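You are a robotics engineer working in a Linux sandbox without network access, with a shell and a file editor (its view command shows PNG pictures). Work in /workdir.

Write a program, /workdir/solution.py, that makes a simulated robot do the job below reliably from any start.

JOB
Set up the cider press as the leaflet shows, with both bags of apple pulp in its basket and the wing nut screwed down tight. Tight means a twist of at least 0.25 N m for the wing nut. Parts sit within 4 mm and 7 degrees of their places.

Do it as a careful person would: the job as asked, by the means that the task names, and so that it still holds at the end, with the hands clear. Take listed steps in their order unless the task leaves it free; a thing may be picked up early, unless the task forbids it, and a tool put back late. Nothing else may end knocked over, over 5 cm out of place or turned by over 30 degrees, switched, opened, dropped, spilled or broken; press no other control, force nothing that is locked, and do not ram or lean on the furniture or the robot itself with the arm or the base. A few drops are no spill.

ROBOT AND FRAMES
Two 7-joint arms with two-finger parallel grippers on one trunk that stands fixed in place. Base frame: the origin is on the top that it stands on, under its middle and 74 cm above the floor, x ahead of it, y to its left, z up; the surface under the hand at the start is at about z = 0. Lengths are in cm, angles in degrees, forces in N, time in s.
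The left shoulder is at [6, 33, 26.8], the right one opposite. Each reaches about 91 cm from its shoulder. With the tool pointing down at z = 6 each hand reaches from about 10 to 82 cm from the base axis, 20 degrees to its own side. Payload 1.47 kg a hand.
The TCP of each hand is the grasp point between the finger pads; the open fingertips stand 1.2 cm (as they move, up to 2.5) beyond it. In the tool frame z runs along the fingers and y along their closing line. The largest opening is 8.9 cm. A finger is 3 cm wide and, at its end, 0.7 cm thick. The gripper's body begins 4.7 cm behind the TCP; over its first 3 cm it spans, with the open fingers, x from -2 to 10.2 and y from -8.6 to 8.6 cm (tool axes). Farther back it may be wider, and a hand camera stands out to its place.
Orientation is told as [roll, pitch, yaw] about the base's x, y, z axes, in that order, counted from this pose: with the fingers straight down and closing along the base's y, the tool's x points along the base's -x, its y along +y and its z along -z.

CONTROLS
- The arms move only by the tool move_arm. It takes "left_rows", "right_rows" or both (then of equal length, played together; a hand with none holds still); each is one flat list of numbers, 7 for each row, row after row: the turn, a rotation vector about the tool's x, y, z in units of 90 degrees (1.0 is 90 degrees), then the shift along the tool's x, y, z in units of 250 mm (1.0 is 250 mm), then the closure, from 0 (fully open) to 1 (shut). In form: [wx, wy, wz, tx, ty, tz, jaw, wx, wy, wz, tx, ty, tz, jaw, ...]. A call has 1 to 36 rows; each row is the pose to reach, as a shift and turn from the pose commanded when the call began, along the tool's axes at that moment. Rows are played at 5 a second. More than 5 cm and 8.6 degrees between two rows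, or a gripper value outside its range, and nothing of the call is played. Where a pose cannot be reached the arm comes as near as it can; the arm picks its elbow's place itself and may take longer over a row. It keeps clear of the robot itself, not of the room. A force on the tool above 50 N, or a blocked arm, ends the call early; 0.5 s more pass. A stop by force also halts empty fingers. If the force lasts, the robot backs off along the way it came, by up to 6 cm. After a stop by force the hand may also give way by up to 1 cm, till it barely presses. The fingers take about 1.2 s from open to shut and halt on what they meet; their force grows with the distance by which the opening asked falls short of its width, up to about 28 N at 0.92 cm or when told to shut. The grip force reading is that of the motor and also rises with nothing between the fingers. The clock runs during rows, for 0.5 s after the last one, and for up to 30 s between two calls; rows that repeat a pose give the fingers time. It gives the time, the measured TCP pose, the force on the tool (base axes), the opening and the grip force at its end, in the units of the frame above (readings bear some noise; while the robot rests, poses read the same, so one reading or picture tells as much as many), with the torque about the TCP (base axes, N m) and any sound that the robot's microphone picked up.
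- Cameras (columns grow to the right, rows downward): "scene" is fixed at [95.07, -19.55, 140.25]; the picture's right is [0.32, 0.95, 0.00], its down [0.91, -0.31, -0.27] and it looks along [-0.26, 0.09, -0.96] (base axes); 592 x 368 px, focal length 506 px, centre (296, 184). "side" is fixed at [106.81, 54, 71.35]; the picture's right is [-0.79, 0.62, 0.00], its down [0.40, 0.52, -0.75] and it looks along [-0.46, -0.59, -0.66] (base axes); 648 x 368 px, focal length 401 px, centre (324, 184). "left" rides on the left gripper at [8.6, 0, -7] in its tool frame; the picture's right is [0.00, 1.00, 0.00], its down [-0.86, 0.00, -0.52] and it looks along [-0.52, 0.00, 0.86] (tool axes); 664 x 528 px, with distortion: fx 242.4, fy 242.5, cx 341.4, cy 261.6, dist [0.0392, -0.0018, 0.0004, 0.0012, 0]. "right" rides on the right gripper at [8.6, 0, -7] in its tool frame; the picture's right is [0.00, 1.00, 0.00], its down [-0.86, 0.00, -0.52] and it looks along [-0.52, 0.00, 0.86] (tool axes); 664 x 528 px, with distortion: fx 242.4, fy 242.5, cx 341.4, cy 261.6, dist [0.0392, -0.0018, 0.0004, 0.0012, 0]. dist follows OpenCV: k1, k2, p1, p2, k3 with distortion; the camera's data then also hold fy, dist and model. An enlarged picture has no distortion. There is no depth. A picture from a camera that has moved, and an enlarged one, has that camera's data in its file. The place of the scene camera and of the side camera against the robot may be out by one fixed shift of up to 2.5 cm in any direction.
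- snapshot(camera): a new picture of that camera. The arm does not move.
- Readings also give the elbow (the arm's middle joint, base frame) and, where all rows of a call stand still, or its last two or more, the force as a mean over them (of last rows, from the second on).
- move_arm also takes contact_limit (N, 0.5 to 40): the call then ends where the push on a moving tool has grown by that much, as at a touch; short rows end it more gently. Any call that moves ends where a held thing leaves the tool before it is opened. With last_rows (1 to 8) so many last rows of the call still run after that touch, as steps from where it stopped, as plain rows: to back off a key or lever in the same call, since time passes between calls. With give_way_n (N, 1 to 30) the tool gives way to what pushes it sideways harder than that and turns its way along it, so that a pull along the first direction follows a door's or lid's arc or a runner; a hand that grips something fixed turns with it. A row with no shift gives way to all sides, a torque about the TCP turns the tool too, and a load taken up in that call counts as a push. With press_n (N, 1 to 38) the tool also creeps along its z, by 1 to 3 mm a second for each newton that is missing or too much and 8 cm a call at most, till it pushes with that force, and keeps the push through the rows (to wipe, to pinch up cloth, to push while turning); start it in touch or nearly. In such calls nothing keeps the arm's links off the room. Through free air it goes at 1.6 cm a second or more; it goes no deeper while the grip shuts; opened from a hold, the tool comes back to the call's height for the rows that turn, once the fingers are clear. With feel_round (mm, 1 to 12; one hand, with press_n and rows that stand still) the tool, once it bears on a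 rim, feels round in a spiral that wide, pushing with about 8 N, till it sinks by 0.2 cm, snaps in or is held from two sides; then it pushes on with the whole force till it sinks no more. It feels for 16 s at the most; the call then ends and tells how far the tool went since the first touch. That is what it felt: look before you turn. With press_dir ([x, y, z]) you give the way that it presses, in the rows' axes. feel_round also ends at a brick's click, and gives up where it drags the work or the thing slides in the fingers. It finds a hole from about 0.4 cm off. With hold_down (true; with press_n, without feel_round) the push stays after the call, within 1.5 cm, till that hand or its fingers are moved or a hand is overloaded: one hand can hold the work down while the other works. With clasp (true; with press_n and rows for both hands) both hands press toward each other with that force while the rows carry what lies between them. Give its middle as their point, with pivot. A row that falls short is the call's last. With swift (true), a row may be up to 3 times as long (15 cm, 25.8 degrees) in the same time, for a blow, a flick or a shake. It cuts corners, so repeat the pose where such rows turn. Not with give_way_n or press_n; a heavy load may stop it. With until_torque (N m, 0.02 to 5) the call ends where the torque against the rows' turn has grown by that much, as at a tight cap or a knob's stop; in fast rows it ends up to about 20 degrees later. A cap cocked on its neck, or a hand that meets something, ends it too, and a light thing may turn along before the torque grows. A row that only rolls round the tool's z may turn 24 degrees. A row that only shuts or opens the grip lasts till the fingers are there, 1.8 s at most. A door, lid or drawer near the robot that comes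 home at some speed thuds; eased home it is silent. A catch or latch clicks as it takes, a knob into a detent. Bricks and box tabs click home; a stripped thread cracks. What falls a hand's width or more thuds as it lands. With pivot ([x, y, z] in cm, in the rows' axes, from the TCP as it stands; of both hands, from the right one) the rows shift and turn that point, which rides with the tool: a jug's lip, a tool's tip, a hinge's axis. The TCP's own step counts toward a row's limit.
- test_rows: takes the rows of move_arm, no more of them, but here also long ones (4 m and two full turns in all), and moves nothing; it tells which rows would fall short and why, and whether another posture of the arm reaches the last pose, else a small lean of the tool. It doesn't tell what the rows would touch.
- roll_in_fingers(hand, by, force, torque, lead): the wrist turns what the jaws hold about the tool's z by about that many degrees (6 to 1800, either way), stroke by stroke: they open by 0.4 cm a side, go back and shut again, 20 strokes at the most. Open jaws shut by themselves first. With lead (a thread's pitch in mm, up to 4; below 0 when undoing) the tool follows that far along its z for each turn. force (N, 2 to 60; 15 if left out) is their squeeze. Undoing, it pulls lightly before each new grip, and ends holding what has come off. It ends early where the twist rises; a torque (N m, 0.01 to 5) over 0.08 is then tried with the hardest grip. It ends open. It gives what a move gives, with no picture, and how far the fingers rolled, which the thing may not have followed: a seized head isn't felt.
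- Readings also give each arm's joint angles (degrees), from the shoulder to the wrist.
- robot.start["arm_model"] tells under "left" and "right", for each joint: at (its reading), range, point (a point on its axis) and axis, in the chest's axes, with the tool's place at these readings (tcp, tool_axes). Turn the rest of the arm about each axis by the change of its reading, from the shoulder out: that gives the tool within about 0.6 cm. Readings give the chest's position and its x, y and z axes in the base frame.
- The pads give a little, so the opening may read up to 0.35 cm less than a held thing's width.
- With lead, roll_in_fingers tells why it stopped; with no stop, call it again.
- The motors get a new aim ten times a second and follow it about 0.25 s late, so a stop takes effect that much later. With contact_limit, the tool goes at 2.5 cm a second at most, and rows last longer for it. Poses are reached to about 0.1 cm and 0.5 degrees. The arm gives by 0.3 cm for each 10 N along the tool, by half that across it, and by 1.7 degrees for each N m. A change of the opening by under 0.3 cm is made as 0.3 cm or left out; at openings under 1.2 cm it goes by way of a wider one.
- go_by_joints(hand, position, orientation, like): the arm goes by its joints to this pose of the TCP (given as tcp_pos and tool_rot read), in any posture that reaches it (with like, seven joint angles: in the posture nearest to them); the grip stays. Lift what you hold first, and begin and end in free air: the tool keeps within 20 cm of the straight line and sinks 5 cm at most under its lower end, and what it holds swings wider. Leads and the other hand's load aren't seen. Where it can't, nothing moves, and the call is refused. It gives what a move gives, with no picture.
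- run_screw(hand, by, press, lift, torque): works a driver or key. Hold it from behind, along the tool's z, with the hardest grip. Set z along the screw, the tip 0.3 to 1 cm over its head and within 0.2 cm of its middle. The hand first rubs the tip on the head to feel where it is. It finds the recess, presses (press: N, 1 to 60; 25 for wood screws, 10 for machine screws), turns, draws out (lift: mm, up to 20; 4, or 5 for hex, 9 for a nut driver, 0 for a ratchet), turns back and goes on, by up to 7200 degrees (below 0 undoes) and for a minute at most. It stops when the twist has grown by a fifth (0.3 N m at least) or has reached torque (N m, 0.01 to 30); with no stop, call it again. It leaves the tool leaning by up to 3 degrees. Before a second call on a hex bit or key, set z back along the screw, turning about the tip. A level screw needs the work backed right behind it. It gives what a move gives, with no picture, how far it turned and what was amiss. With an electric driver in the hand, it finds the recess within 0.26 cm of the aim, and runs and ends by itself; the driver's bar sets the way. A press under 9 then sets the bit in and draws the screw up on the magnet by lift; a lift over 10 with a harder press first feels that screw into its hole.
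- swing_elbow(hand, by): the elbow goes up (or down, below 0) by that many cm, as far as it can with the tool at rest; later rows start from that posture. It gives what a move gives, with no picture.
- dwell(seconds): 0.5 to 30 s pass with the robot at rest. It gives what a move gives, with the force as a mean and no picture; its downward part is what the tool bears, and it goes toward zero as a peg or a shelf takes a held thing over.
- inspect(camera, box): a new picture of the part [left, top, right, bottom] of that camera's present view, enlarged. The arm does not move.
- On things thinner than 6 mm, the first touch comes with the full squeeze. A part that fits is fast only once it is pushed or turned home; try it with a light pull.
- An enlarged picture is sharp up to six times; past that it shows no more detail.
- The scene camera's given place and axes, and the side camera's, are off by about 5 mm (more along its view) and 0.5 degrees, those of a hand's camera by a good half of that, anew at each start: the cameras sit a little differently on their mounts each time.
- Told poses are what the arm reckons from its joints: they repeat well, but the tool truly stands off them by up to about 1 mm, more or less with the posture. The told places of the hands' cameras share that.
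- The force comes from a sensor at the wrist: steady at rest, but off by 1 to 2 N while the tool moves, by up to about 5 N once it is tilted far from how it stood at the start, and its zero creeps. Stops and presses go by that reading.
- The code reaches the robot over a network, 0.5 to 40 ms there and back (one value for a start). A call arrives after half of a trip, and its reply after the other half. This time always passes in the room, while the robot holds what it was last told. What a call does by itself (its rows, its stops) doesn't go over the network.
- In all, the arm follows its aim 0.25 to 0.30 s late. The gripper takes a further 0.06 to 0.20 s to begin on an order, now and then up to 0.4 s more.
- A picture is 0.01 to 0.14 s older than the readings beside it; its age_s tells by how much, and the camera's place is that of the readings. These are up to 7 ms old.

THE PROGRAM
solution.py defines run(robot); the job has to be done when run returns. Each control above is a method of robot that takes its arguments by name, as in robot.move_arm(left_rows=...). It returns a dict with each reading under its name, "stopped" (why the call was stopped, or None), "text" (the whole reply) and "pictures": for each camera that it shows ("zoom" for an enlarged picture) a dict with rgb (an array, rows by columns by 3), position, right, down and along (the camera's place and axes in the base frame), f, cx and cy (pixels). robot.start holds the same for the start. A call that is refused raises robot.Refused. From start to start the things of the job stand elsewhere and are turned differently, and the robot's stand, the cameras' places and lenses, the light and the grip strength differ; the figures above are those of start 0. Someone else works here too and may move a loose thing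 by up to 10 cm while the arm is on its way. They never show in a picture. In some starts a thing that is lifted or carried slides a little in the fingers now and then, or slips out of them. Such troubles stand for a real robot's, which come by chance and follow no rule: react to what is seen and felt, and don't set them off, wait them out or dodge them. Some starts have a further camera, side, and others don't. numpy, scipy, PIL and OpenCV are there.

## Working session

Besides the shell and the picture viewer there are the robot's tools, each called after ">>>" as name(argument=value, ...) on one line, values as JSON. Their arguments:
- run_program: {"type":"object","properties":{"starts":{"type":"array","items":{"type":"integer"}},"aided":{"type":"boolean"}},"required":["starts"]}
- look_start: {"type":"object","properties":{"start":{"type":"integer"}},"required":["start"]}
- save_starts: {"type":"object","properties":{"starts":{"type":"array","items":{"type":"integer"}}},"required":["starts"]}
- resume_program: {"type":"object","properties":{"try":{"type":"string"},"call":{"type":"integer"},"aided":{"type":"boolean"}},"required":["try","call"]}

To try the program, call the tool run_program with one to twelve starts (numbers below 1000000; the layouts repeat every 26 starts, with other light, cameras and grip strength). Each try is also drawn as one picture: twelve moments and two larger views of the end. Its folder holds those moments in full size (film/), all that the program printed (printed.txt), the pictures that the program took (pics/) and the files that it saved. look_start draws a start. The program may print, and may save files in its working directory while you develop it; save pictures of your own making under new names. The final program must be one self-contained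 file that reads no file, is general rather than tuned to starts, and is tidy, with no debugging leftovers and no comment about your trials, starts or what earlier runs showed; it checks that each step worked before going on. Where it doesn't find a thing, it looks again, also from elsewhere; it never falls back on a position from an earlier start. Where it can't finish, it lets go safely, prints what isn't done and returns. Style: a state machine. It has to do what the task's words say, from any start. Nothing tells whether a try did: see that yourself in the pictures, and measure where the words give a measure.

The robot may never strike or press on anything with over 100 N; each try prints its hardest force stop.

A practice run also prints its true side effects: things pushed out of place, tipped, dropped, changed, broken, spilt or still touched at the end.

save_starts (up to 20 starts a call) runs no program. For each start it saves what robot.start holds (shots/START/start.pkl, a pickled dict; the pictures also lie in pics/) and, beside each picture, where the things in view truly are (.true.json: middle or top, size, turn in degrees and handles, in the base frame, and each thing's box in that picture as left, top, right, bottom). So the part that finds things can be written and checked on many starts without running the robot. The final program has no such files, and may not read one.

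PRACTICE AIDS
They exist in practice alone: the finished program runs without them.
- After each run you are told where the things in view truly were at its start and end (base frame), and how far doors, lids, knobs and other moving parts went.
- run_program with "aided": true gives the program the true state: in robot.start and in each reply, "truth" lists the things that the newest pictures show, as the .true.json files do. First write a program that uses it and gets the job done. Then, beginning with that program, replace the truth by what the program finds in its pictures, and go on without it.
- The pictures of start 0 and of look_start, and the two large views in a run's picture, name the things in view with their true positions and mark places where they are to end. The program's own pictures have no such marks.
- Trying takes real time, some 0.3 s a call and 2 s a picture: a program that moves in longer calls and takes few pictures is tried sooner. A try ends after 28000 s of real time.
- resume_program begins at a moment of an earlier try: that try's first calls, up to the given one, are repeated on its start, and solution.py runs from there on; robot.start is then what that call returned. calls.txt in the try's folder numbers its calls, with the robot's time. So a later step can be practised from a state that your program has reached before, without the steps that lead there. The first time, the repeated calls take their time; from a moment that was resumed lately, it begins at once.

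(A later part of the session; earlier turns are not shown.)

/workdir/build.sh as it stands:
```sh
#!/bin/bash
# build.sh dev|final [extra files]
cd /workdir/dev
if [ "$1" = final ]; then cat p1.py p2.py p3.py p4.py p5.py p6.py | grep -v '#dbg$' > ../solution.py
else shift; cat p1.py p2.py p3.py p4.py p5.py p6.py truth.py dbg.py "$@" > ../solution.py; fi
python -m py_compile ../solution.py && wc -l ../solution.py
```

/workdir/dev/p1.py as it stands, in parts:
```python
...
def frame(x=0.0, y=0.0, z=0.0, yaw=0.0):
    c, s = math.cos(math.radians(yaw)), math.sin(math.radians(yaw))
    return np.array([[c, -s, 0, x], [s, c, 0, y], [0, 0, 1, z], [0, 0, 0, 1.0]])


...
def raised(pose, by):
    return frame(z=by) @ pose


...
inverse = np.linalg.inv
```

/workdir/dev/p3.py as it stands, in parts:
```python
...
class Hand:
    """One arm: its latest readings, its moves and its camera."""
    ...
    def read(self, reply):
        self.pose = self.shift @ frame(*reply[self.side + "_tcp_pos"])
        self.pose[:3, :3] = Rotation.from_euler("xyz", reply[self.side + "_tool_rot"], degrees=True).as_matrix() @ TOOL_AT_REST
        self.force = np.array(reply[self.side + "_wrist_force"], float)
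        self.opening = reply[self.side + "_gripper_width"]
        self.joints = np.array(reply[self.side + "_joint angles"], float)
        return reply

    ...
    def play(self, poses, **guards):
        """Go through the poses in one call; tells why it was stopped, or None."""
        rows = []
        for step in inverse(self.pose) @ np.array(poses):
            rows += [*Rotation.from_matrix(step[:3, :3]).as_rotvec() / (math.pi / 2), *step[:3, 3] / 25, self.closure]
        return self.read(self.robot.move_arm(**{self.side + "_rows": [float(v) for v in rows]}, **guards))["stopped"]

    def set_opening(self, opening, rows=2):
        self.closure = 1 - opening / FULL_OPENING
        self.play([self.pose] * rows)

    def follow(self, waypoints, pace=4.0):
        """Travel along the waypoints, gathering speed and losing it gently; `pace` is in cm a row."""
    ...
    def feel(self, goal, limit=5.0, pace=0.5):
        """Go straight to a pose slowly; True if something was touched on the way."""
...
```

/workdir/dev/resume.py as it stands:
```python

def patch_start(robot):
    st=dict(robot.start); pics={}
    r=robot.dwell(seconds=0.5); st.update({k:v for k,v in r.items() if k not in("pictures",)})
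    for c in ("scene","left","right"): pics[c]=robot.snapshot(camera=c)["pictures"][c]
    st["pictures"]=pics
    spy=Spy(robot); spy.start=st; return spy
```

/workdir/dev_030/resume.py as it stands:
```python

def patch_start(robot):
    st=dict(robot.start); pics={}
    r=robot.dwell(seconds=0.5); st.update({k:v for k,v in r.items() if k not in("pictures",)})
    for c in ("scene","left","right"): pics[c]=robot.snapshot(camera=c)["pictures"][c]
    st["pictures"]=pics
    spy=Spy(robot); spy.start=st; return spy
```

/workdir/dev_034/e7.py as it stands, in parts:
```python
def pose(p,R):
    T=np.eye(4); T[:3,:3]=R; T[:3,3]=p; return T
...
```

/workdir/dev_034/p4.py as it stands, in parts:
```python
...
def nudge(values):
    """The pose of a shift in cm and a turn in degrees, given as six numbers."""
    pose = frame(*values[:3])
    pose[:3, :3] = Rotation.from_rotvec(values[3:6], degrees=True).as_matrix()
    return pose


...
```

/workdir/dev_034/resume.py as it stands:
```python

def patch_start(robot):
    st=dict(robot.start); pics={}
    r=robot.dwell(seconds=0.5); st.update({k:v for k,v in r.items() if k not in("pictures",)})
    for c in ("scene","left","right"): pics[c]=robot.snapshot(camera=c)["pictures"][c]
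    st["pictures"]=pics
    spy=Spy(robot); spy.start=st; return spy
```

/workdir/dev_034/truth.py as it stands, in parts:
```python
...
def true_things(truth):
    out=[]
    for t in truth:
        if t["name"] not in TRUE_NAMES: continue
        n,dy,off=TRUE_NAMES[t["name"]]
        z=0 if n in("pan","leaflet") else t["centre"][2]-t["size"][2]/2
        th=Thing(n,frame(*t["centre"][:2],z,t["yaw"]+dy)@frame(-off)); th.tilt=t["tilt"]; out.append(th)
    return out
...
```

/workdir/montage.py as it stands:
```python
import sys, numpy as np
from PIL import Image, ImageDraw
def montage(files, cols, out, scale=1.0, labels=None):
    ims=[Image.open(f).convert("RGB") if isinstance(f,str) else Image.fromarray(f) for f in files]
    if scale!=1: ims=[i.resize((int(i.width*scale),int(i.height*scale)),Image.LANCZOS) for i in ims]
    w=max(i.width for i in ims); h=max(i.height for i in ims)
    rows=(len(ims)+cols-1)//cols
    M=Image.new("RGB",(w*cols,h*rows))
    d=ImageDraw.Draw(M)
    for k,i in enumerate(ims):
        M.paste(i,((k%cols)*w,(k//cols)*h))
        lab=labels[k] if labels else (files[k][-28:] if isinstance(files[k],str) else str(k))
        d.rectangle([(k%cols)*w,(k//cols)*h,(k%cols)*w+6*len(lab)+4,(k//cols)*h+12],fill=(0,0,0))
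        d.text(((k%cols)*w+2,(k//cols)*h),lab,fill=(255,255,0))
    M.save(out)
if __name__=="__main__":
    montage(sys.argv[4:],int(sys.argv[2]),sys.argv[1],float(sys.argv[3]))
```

>>> resume_program(try="030_start61", call=139, aided=true)

```text
start 61: the program ran to its end; ended at 231 s after 37 calls; force stops 0; side effects: press half is still touched; picture: runs/036_start61/film.png
truly, at the start (base frame, cm): press pan middle [52.4, -14.2, 11.1], turned 90.0 degrees; drain plate middle [45.9, -33.0, 1.6], turned 88.0 degrees; basket half middle [38.3, -54.9, 5.5], turned -27.0 degrees; lock staple middle [65.5, -53.1, 2.7], turned 88.0 degrees; apple pulp bag middle [43.0, 6.3, 3.9], turned 89.0 degrees; half-moon plate middle [42.6, 22.3, 1.8], turned 89.0 degrees; press block middle [61.8, -36.5, 1.7], turned 88.0 degrees; basket half middle [54.9, -49.0, 5.4], turned 88.0 degrees; lock staple middle [65.7, -46.1, 2.7], turned 88.0 degrees; apple pulp bag middle [52.5, 6.2, 3.9], turned 89.0 degrees; half-moon plate middle [51.6, 22.2, 1.8], turned 89.0 degrees; press block middle [62.0, -30.5, 1.7], turned 88.0 degrees; thrust plate middle [63.2, 4.6, 1.4], turned 89.0 degrees; brass washer middle [63.3, 13.6, 1.4], turned 89.0 degrees; wing nut middle [63.1, 23.6, 2.0], turned 89.0 degrees; press leaflet middle [20.7, -0.5, 13.3], turned 78.0 degrees
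truly, at the end (base frame, cm): press pan middle [52.4, -14.2, 11.1], turned 90.0 degrees; drain plate middle [51.9, -14.2, 5.7], turned -47.0 degrees; basket half middle [38.4, -54.8, 9.5], turned -26.0 degrees; lock staple middle [65.6, -53.1, 3.2], turned 88.0 degrees; apple pulp bag middle [43.0, 6.3, 3.9], turned 89.0 degrees; half-moon plate middle [42.6, 22.3, 1.8], turned 89.0 degrees; press block middle [62.0, -36.5, 2.7], turned 88.0 degrees; basket half middle [48.5, -14.2, 9.5], turned 90.0 degrees; lock staple middle [65.9, -46.1, 3.2], turned 88.0 degrees; apple pulp bag middle [52.5, 6.2, 3.9], turned 89.0 degrees; half-moon plate middle [51.6, 22.2, 1.8], turned 89.0 degrees; press block middle [62.2, -30.5, 2.7], turned 88.0 degrees; thrust plate middle [63.2, 4.6, 1.4], turned 89.0 degrees; brass washer middle [63.3, 13.6, 1.4], turned 89.0 degrees; wing nut middle [63.1, 23.6, 2.0], turned 89.0 degrees; basket tray middle [54.7, -42.7, 3.4], turned 88.0 degrees
R [ 39.42 -52.21   9.72] -26.7 -21.899999999999995 1.25 [-1.4  0.3  0.1]
start [ 39.42 -52.21   9.71] F [-1.2  0.1  0.1] T [-0.16, 0.0, -0.07] [('basket ', [38.3, -54.9, 5.5], -26.0, 0), ('lock st', [65.5, -53.1, 2.7], 88.0, 0), ('basket ', [54.6, -42.8, 1.5], 88.0, 0)]
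closed [ 39.42 -52.21   9.71] F [-1.2  0.1  0. ] T [-0.19, 0.0, -0.05] [('basket ', [38.3, -54.9, 5.5], -26.0, 0), ('lock st', [65.5, -53.1, 2.7], 88.0, 0), ('basket ', [54.6, -42.8, 1.5], 88.0, 0)]
up 0 [ 39.45 -52.12  10.08] F [-1.2  0.3 -4.4] T [-0.09, 0.11, -0.04] [('basket ', [38.3, -54.8, 5.9], -26.0, 1), ('lock st', [65.5, -53.0, 2.8], 88.0, 1), ('basket ', [54.7, -42.7, 1.7], 88.0, 1)]
up 1 [ 39.44 -52.11  10.78] F [-0.4  1.2 -4.5] T [-0.09, 0.1, -0.04] [('basket ', [38.3, -54.8, 6.6], -26.0, 1), ('lock st', [65.6, -53.0, 2.9], 88.0, 2), ('basket ', [54.7, -42.7, 2.0], 88.0, 2)]
up 2 [ 39.42 -52.16  11.2 ] F [ 0.2  1.3 -4.5] T [-0.06, 0.1, 0.04] [('basket ', [38.4, -54.8, 7.0], -26.0, 0), ('lock st', [65.6, -53.1, 2.9], 88.0, 3), ('basket ', [54.7, -42.7, 2.2], 88.0, 3)]
up 3 [ 39.39 -52.11  11.69] F [-0.5  1.3 -4.6] T [-0.09, 0.1, 0.07] [('basket ', [38.3, -54.8, 7.5], -26.0, 0), ('lock st', [65.6, -53.0, 3.0], 88.0, 3), ('basket ', [54.7, -42.7, 2.5], 88.0, 3)]
up 4 [ 39.45 -52.07  12.19] F [-0.3  1.5 -4.6] T [-0.08, 0.09, 0.16] [('basket ', [38.4, -54.7, 8.0], -26.0, 0), ('lock st', [65.6, -53.0, 3.1], 88.0, 4), ('basket ', [54.7, -42.6, 2.7], 88.0, 4)]
up 5 [ 39.43 -52.11  12.66] F [ 0.5  1.6 -4.4] T [-0.04, 0.02, 0.18] [('basket ', [38.4, -54.8, 8.5], -26.0, 0), ('lock st', [65.6, -53.1, 3.1], 88.0, 5), ('basket ', [54.7, -42.7, 2.9], 88.0, 5)]
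up 6 [ 39.41 -52.14  13.2 ] F [ 0.9  2.3 -4.5] T [-0.05, -0.03, 0.16] [('basket ', [38.3, -54.8, 9.0], -26.0, 0), ('lock st', [65.6, -53.1, 3.2], 88.0, 6), ('basket ', [54.7, -42.7, 3.1], 88.0, 6)]
up 7 [ 39.47 -52.16  13.68] F [-0.6  1.8 -4.3] T [-0.02, 0.05, 0.17] [('basket ', [38.4, -54.8, 9.5], -26.0, 0), ('lock st', [65.6, -53.1, 3.2], 88.0, 7), ('basket ', [54.7, -42.7, 3.4], 88.0, 7)]
```

```bash
cd /workdir && ls runs/036_start61/pics | grep zoom.png; python montage.py v/hook.png 2 1.0 $(ls runs/036_start61/pics/*zoom.png | tail -4)
```

```text
168_zoom.png
169_zoom.png
197_zoom.png
198_zoom.png
```

View /workdir/v/hook.png

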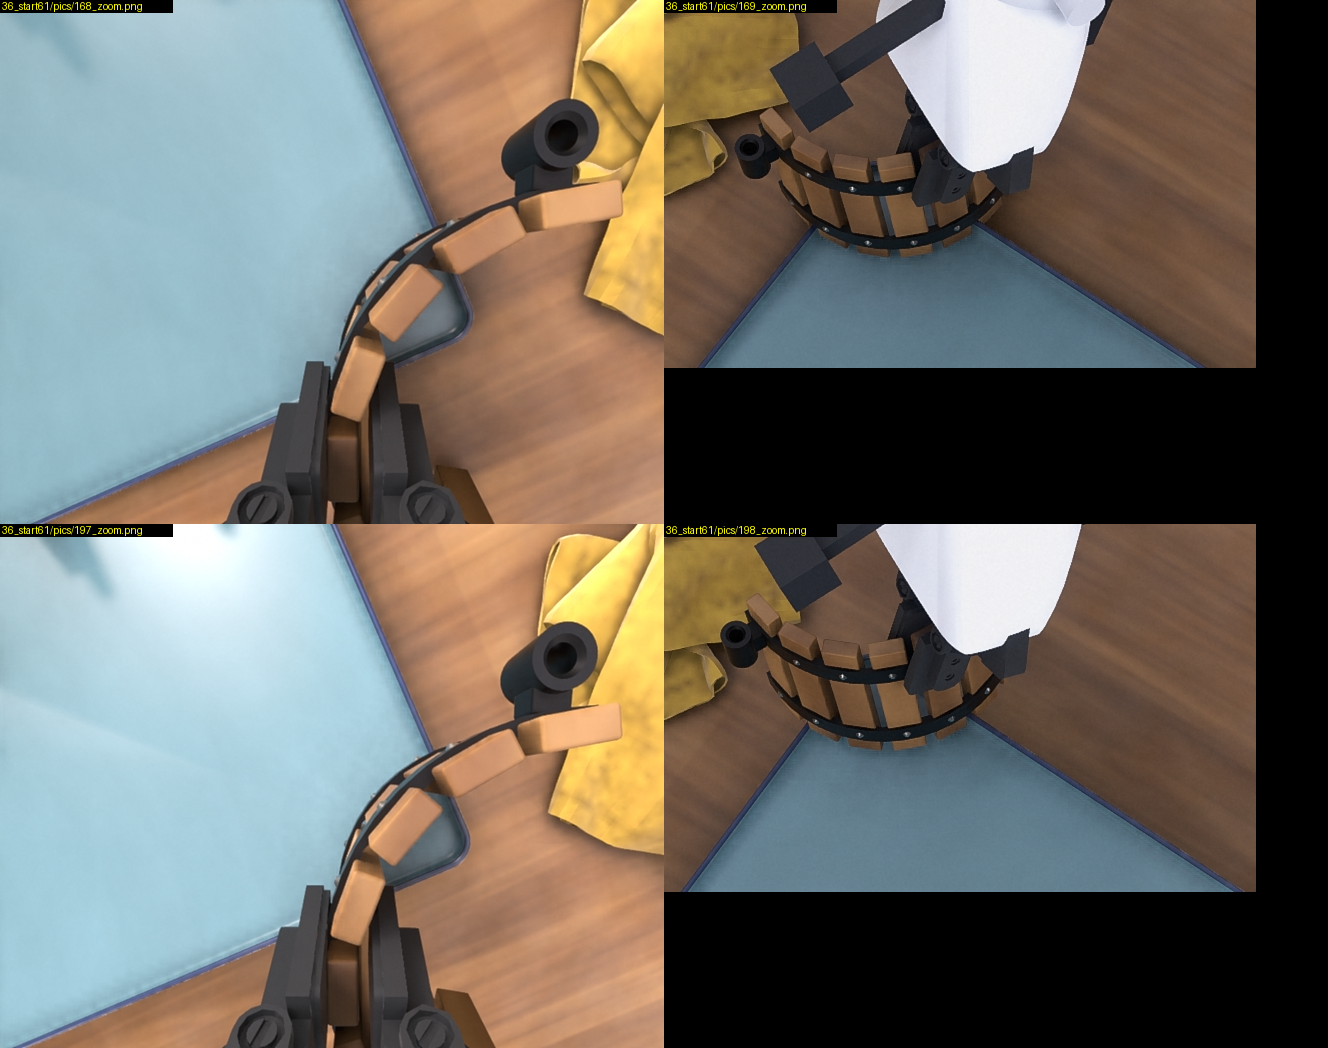

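```bash
cd /workdir && cat > dev/xc.py <<'E'

def run(robot):
    robot=patch_start(robot); L,R=Hand(robot,"left"),Hand(robot,"right")
    def tr(tag):
        r=robot.dwell(seconds=0.5); R.read(r)
        t=robot.snapshot(camera="scene")["truth"]
        print(tag,"w",R.opening,"F",R.force,"T",r["right_wrist_torque"],[(x["centre"],x["yaw"],x["tilt"]) for x in t if "tray" in x["name"] or ("basket" in x["name"] and x["centre"][1]<-35)])
        return true_things(t)
    ts=tr("start"); b=[t for t in ts if t.name=="basket half" and t.pose[1,3]<-40][0]
    R.set_opening(0,1); take=R.pose
    R.follow([raised(take,4)],2); tr("lift"); R.feel(take); tr("back")
    foot=b.pose@frame(6.75)
    def tipped(a): return foot@nudge([0,0,0,0,a,0])@inverse(foot)@take
    for a in (5,10,15,20,25):
        print(R.play([tipped(a-2.5),tipped(a)])); tr("tip %d"%a)
    R.follow([raised(R.pose,3)],2); tr("up"); R.follow([raised(take,4)],2); tr("level")
E
./build.sh dev resume.py xc.py
```

```text
1810 ../solution.py
```

>>> resume_program(try="030_start61", call=139, aided=true)

```text
start 61: the program ran to its end; ended at 235 s after 34 calls; force stops 0; side effects: press half is still touched; picture: runs/037_start61/film.png
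truly, at the start (base frame, cm): press pan middle [52.4, -14.2, 11.1], turned 90.0 degrees; drain plate middle [45.9, -33.0, 1.6], turned 88.0 degrees; basket half middle [38.3, -54.9, 5.5], turned -27.0 degrees; lock staple middle [65.5, -53.1, 2.7], turned 88.0 degrees; apple pulp bag middle [43.0, 6.3, 3.9], turned 89.0 degrees; half-moon plate middle [42.6, 22.3, 1.8], turned 89.0 degrees; press block middle [61.8, -36.5, 1.7], turned 88.0 degrees; basket half middle [54.9, -49.0, 5.4], turned 88.0 degrees; lock staple middle [65.7, -46.1, 2.7], turned 88.0 degrees; apple pulp bag middle [52.5, 6.2, 3.9], turned 89.0 degrees; half-moon plate middle [51.6, 22.2, 1.8], turned 89.0 degrees; press block middle [62.0, -30.5, 1.7], turned 88.0 degrees; thrust plate middle [63.2, 4.6, 1.4], turned 89.0 degrees; brass washer middle [63.3, 13.6, 1.4], turned 89.0 degrees; wing nut middle [63.1, 23.6, 2.0], turned 89.0 degrees; press leaflet middle [20.7, -0.5, 13.3], turned 78.0 degrees
truly, at the end (base frame, cm): press pan middle [52.4, -14.2, 11.1], turned 90.0 degrees; drain plate middle [51.9, -14.2, 5.7], turned -47.0 degrees; basket half middle [38.6, -55.1, 9.4], turned -25.0 degrees; lock staple middle [66.3, -54.0, 3.2], turned 87.0 degrees; apple pulp bag middle [43.0, 6.3, 3.9], turned 89.0 degrees; half-moon plate middle [42.6, 22.3, 1.8], turned 89.0 degrees; press block middle [62.8, -37.3, 2.7], turned 87.0 degrees; basket half middle [48.5, -14.2, 9.5], turned 90.0 degrees; lock staple middle [66.6, -47.0, 3.2], turned 87.0 degrees; apple pulp bag middle [52.5, 6.2, 3.9], turned 89.0 degrees; half-moon plate middle [51.6, 22.2, 1.8], turned 89.0 degrees; press block middle [63.1, -31.3, 2.7], turned 87.0 degrees; thrust plate middle [63.2, 4.6, 1.4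], turned 89.0 degrees; brass washer middle [63.3, 13.6, 1.4], turned 89.0 degrees; wing nut middle [63.1, 23.6, 2.0], turned 89.0 degrees; basket tray middle [55.5, -43.5, 3.2], turned 87.0 degrees
start w 1.25 F [-1.2  0.1  0.1] T [-0.16, 0.0, -0.07] [([38.3, -54.9, 5.5], -26.0, 0), ([54.6, -42.8, 1.5], 88.0, 0)]
lift w 1.25 F [-0.9  0.8 -4.9] T [0.05, 0.24, 0.08] [([38.3, -54.8, 9.5], -26.0, 0), ([54.6, -42.7, 3.6], 88.0, 6)]
back w 1.25 F [-0.6  0.9 -3.8] T [-0.08, 0.0, 0.12] [([38.3, -54.9, 5.6], -26.0, 1), ([54.6, -42.8, 1.5], 88.0, 0)]
None
tip 5 w 1.25 F [-0.3  0.2 -0.6] T [-0.19, -0.05, 0.15] [([38.5, -54.6, 5.8], -26.0, 6), ([54.6, -42.8, 1.5], 88.0, 0)]
None
tip 10 w 1.25 F [-0.9  1.6  2.1] T [-0.07, -0.08, 0.3] [([38.8, -54.2, 6.0], -25.0, 11), ([54.6, -42.8, 1.5], 88.0, 0)]
None
tip 15 w 1.25 F [-1.7  3.4  2. ] T [0.06, 0.0, 0.38] [([39.0, -53.7, 6.2], -25.0, 17), ([54.7, -42.8, 1.5], 88.0, 0)]
None
tip 20 w 1.25 F [-1.1  3.4  1.1] T [0.07, -0.03, 0.45] [([39.2, -53.4, 6.3], -25.0, 21), ([54.9, -43.0, 1.5], 88.0, 0)]
None
tip 25 w 1.25 F [-2.3  3.   1. ] T [0.02, 0.06, 0.46] [([39.5, -52.9, 6.4], -25.0, 27), ([54.9, -43.1, 1.5], 88.0, 0)]
up w 1.2 F [ 0.3  1.5 -4. ] T [0.02, -0.07, 0.01] [([39.7, -53.0, 9.0], -24.0, 25), ([55.6, -43.3, 2.8], 87.0, 5)]
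level w 1.2 F [-0.8  0.7 -4.3] T [-0.11, 0.08, 0.13] [([38.6, -55.1, 9.4], -25.0, 6), ([55.5, -43.5, 3.2], 87.0, 6)]
```

```bash
cd /workdir && python - <<'E'
s=open('dev/xc.py').read()
s=s[:s.index("    R.follow([raised(take,4)],2); tr(\"lift\")")]+'''    for way in (-45,45,-70,20):
        foot=b.pose@frame(yaw=way)@frame(6.75)
        def tipped(a): return foot@nudge([0,0,0,0,a,0])@inverse(foot)@take
        for a in (10,20):
            print(R.play([tipped(a-7.5),tipped(a-5),tipped(a-2.5),tipped(a)])); tr("way %d tip %d"%(way,a))
        R.follow([raised(R.pose,2)],2); tr("up"); R.follow([raised(take,3)],2); tr("level")
        if R.force[2]>-3: break
        R.feel(take); tr("back")
'''
open('dev/xc.py','w').write(s)
E
./build.sh dev resume.py xc.py
```

```text
1812 ../solution.py
```

>>> resume_program(try="030_start61", call=139, aided=true)

```text
start 61: the program ran to its end; ended at 223 s after 19 calls; force stops 0; side effects: press half is still touched; picture: runs/038_start61/film.png
truly, at the start (base frame, cm): press pan middle [52.4, -14.2, 11.1], turned 90.0 degrees; drain plate middle [45.9, -33.0, 1.6], turned 88.0 degrees; basket half middle [38.3, -54.9, 5.5], turned -27.0 degrees; lock staple middle [65.5, -53.1, 2.7], turned 88.0 degrees; apple pulp bag middle [43.0, 6.3, 3.9], turned 89.0 degrees; half-moon plate middle [42.6, 22.3, 1.8], turned 89.0 degrees; press block middle [61.8, -36.5, 1.7], turned 88.0 degrees; basket half middle [54.9, -49.0, 5.4], turned 88.0 degrees; lock staple middle [65.7, -46.1, 2.7], turned 88.0 degrees; apple pulp bag middle [52.5, 6.2, 3.9], turned 89.0 degrees; half-moon plate middle [51.6, 22.2, 1.8], turned 89.0 degrees; press block middle [62.0, -30.5, 1.7], turned 88.0 degrees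; thrust plate middle [63.2, 4.6, 1.4], turned 89.0 degrees; brass washer middle [63.3, 13.6, 1.4], turned 89.0 degrees; wing nut middle [63.1, 23.6, 2.0], turned 89.0 degrees; press leaflet middle [20.7, -0.5, 13.3], turned 78.0 degrees
truly, at the end (base frame, cm): press pan middle [52.4, -14.2, 11.1], turned 90.0 degrees; drain plate middle [51.9, -14.2, 5.7], turned -47.0 degrees; basket half middle [39.0, -55.2, 8.2], turned -24.0 degrees; lock staple middle [67.2, -52.8, 2.7], turned 90.0 degrees; apple pulp bag middle [43.0, 6.3, 3.9], turned 89.0 degrees; half-moon plate middle [42.6, 22.3, 1.8], turned 89.0 degrees; press block middle [63.2, -36.3, 1.7], turned 90.0 degrees; basket half middle [48.5, -14.2, 9.5], turned 90.0 degrees; lock staple middle [67.2, -45.9, 2.7], turned 90.0 degrees; apple pulp bag middle [52.5, 6.2, 3.9], turned 89.0 degrees; half-moon plate middle [51.6, 22.2, 1.8], turned 89.0 degrees; press block middle [63.2, -30.3, 1.7], turned 90.0 degrees; thrust plate middle [63.2, 4.6, 1.4], turned 89.0 degrees; brass washer middle [63.3, 13.6, 1.4], turned 89.0 degrees; wing nut middle [63.1, 23.6, 2.0], turned 89.0 degrees; basket tray middle [56.2, -42.8, 1.5], turned 90.0 degrees
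start w 1.25 F [-1.2  0.1 -0.1] T [-0.17, 0.0, -0.08] [([38.3, -54.9, 5.5], -26.0, 0), ([54.6, -42.8, 1.5], 88.0, 0)]
None
way -45 tip 10 w 1.25 F [-1.4  0.4 -2.2] T [-0.08, -0.1, -0.02] [([39.5, -54.6, 5.8], -26.0, 5), ([55.4, -42.6, 1.5], 89.0, 0)]
None
way -45 tip 20 w 1.25 F [ 0.3  0.2 -3.3] T [-0.04, -0.29, -0.1] [([40.8, -54.4, 6.0], -25.0, 10), ([56.3, -42.5, 1.5], 89.0, 0)]
up w 1.2 F [ 0.5  1.8 -3.9] T [0.01, -0.14, 0.07] [([40.9, -54.5, 8.1], -23.0, 11), ([56.4, -42.7, 2.6], 89.0, 4)]
level w 1.2 F [-0.1  1.  -1.9] T [-0.11, 0.0, -0.05] [([39.0, -55.2, 8.2], -24.0, 13), ([56.2, -42.8, 1.5], 90.0, 0)]
```

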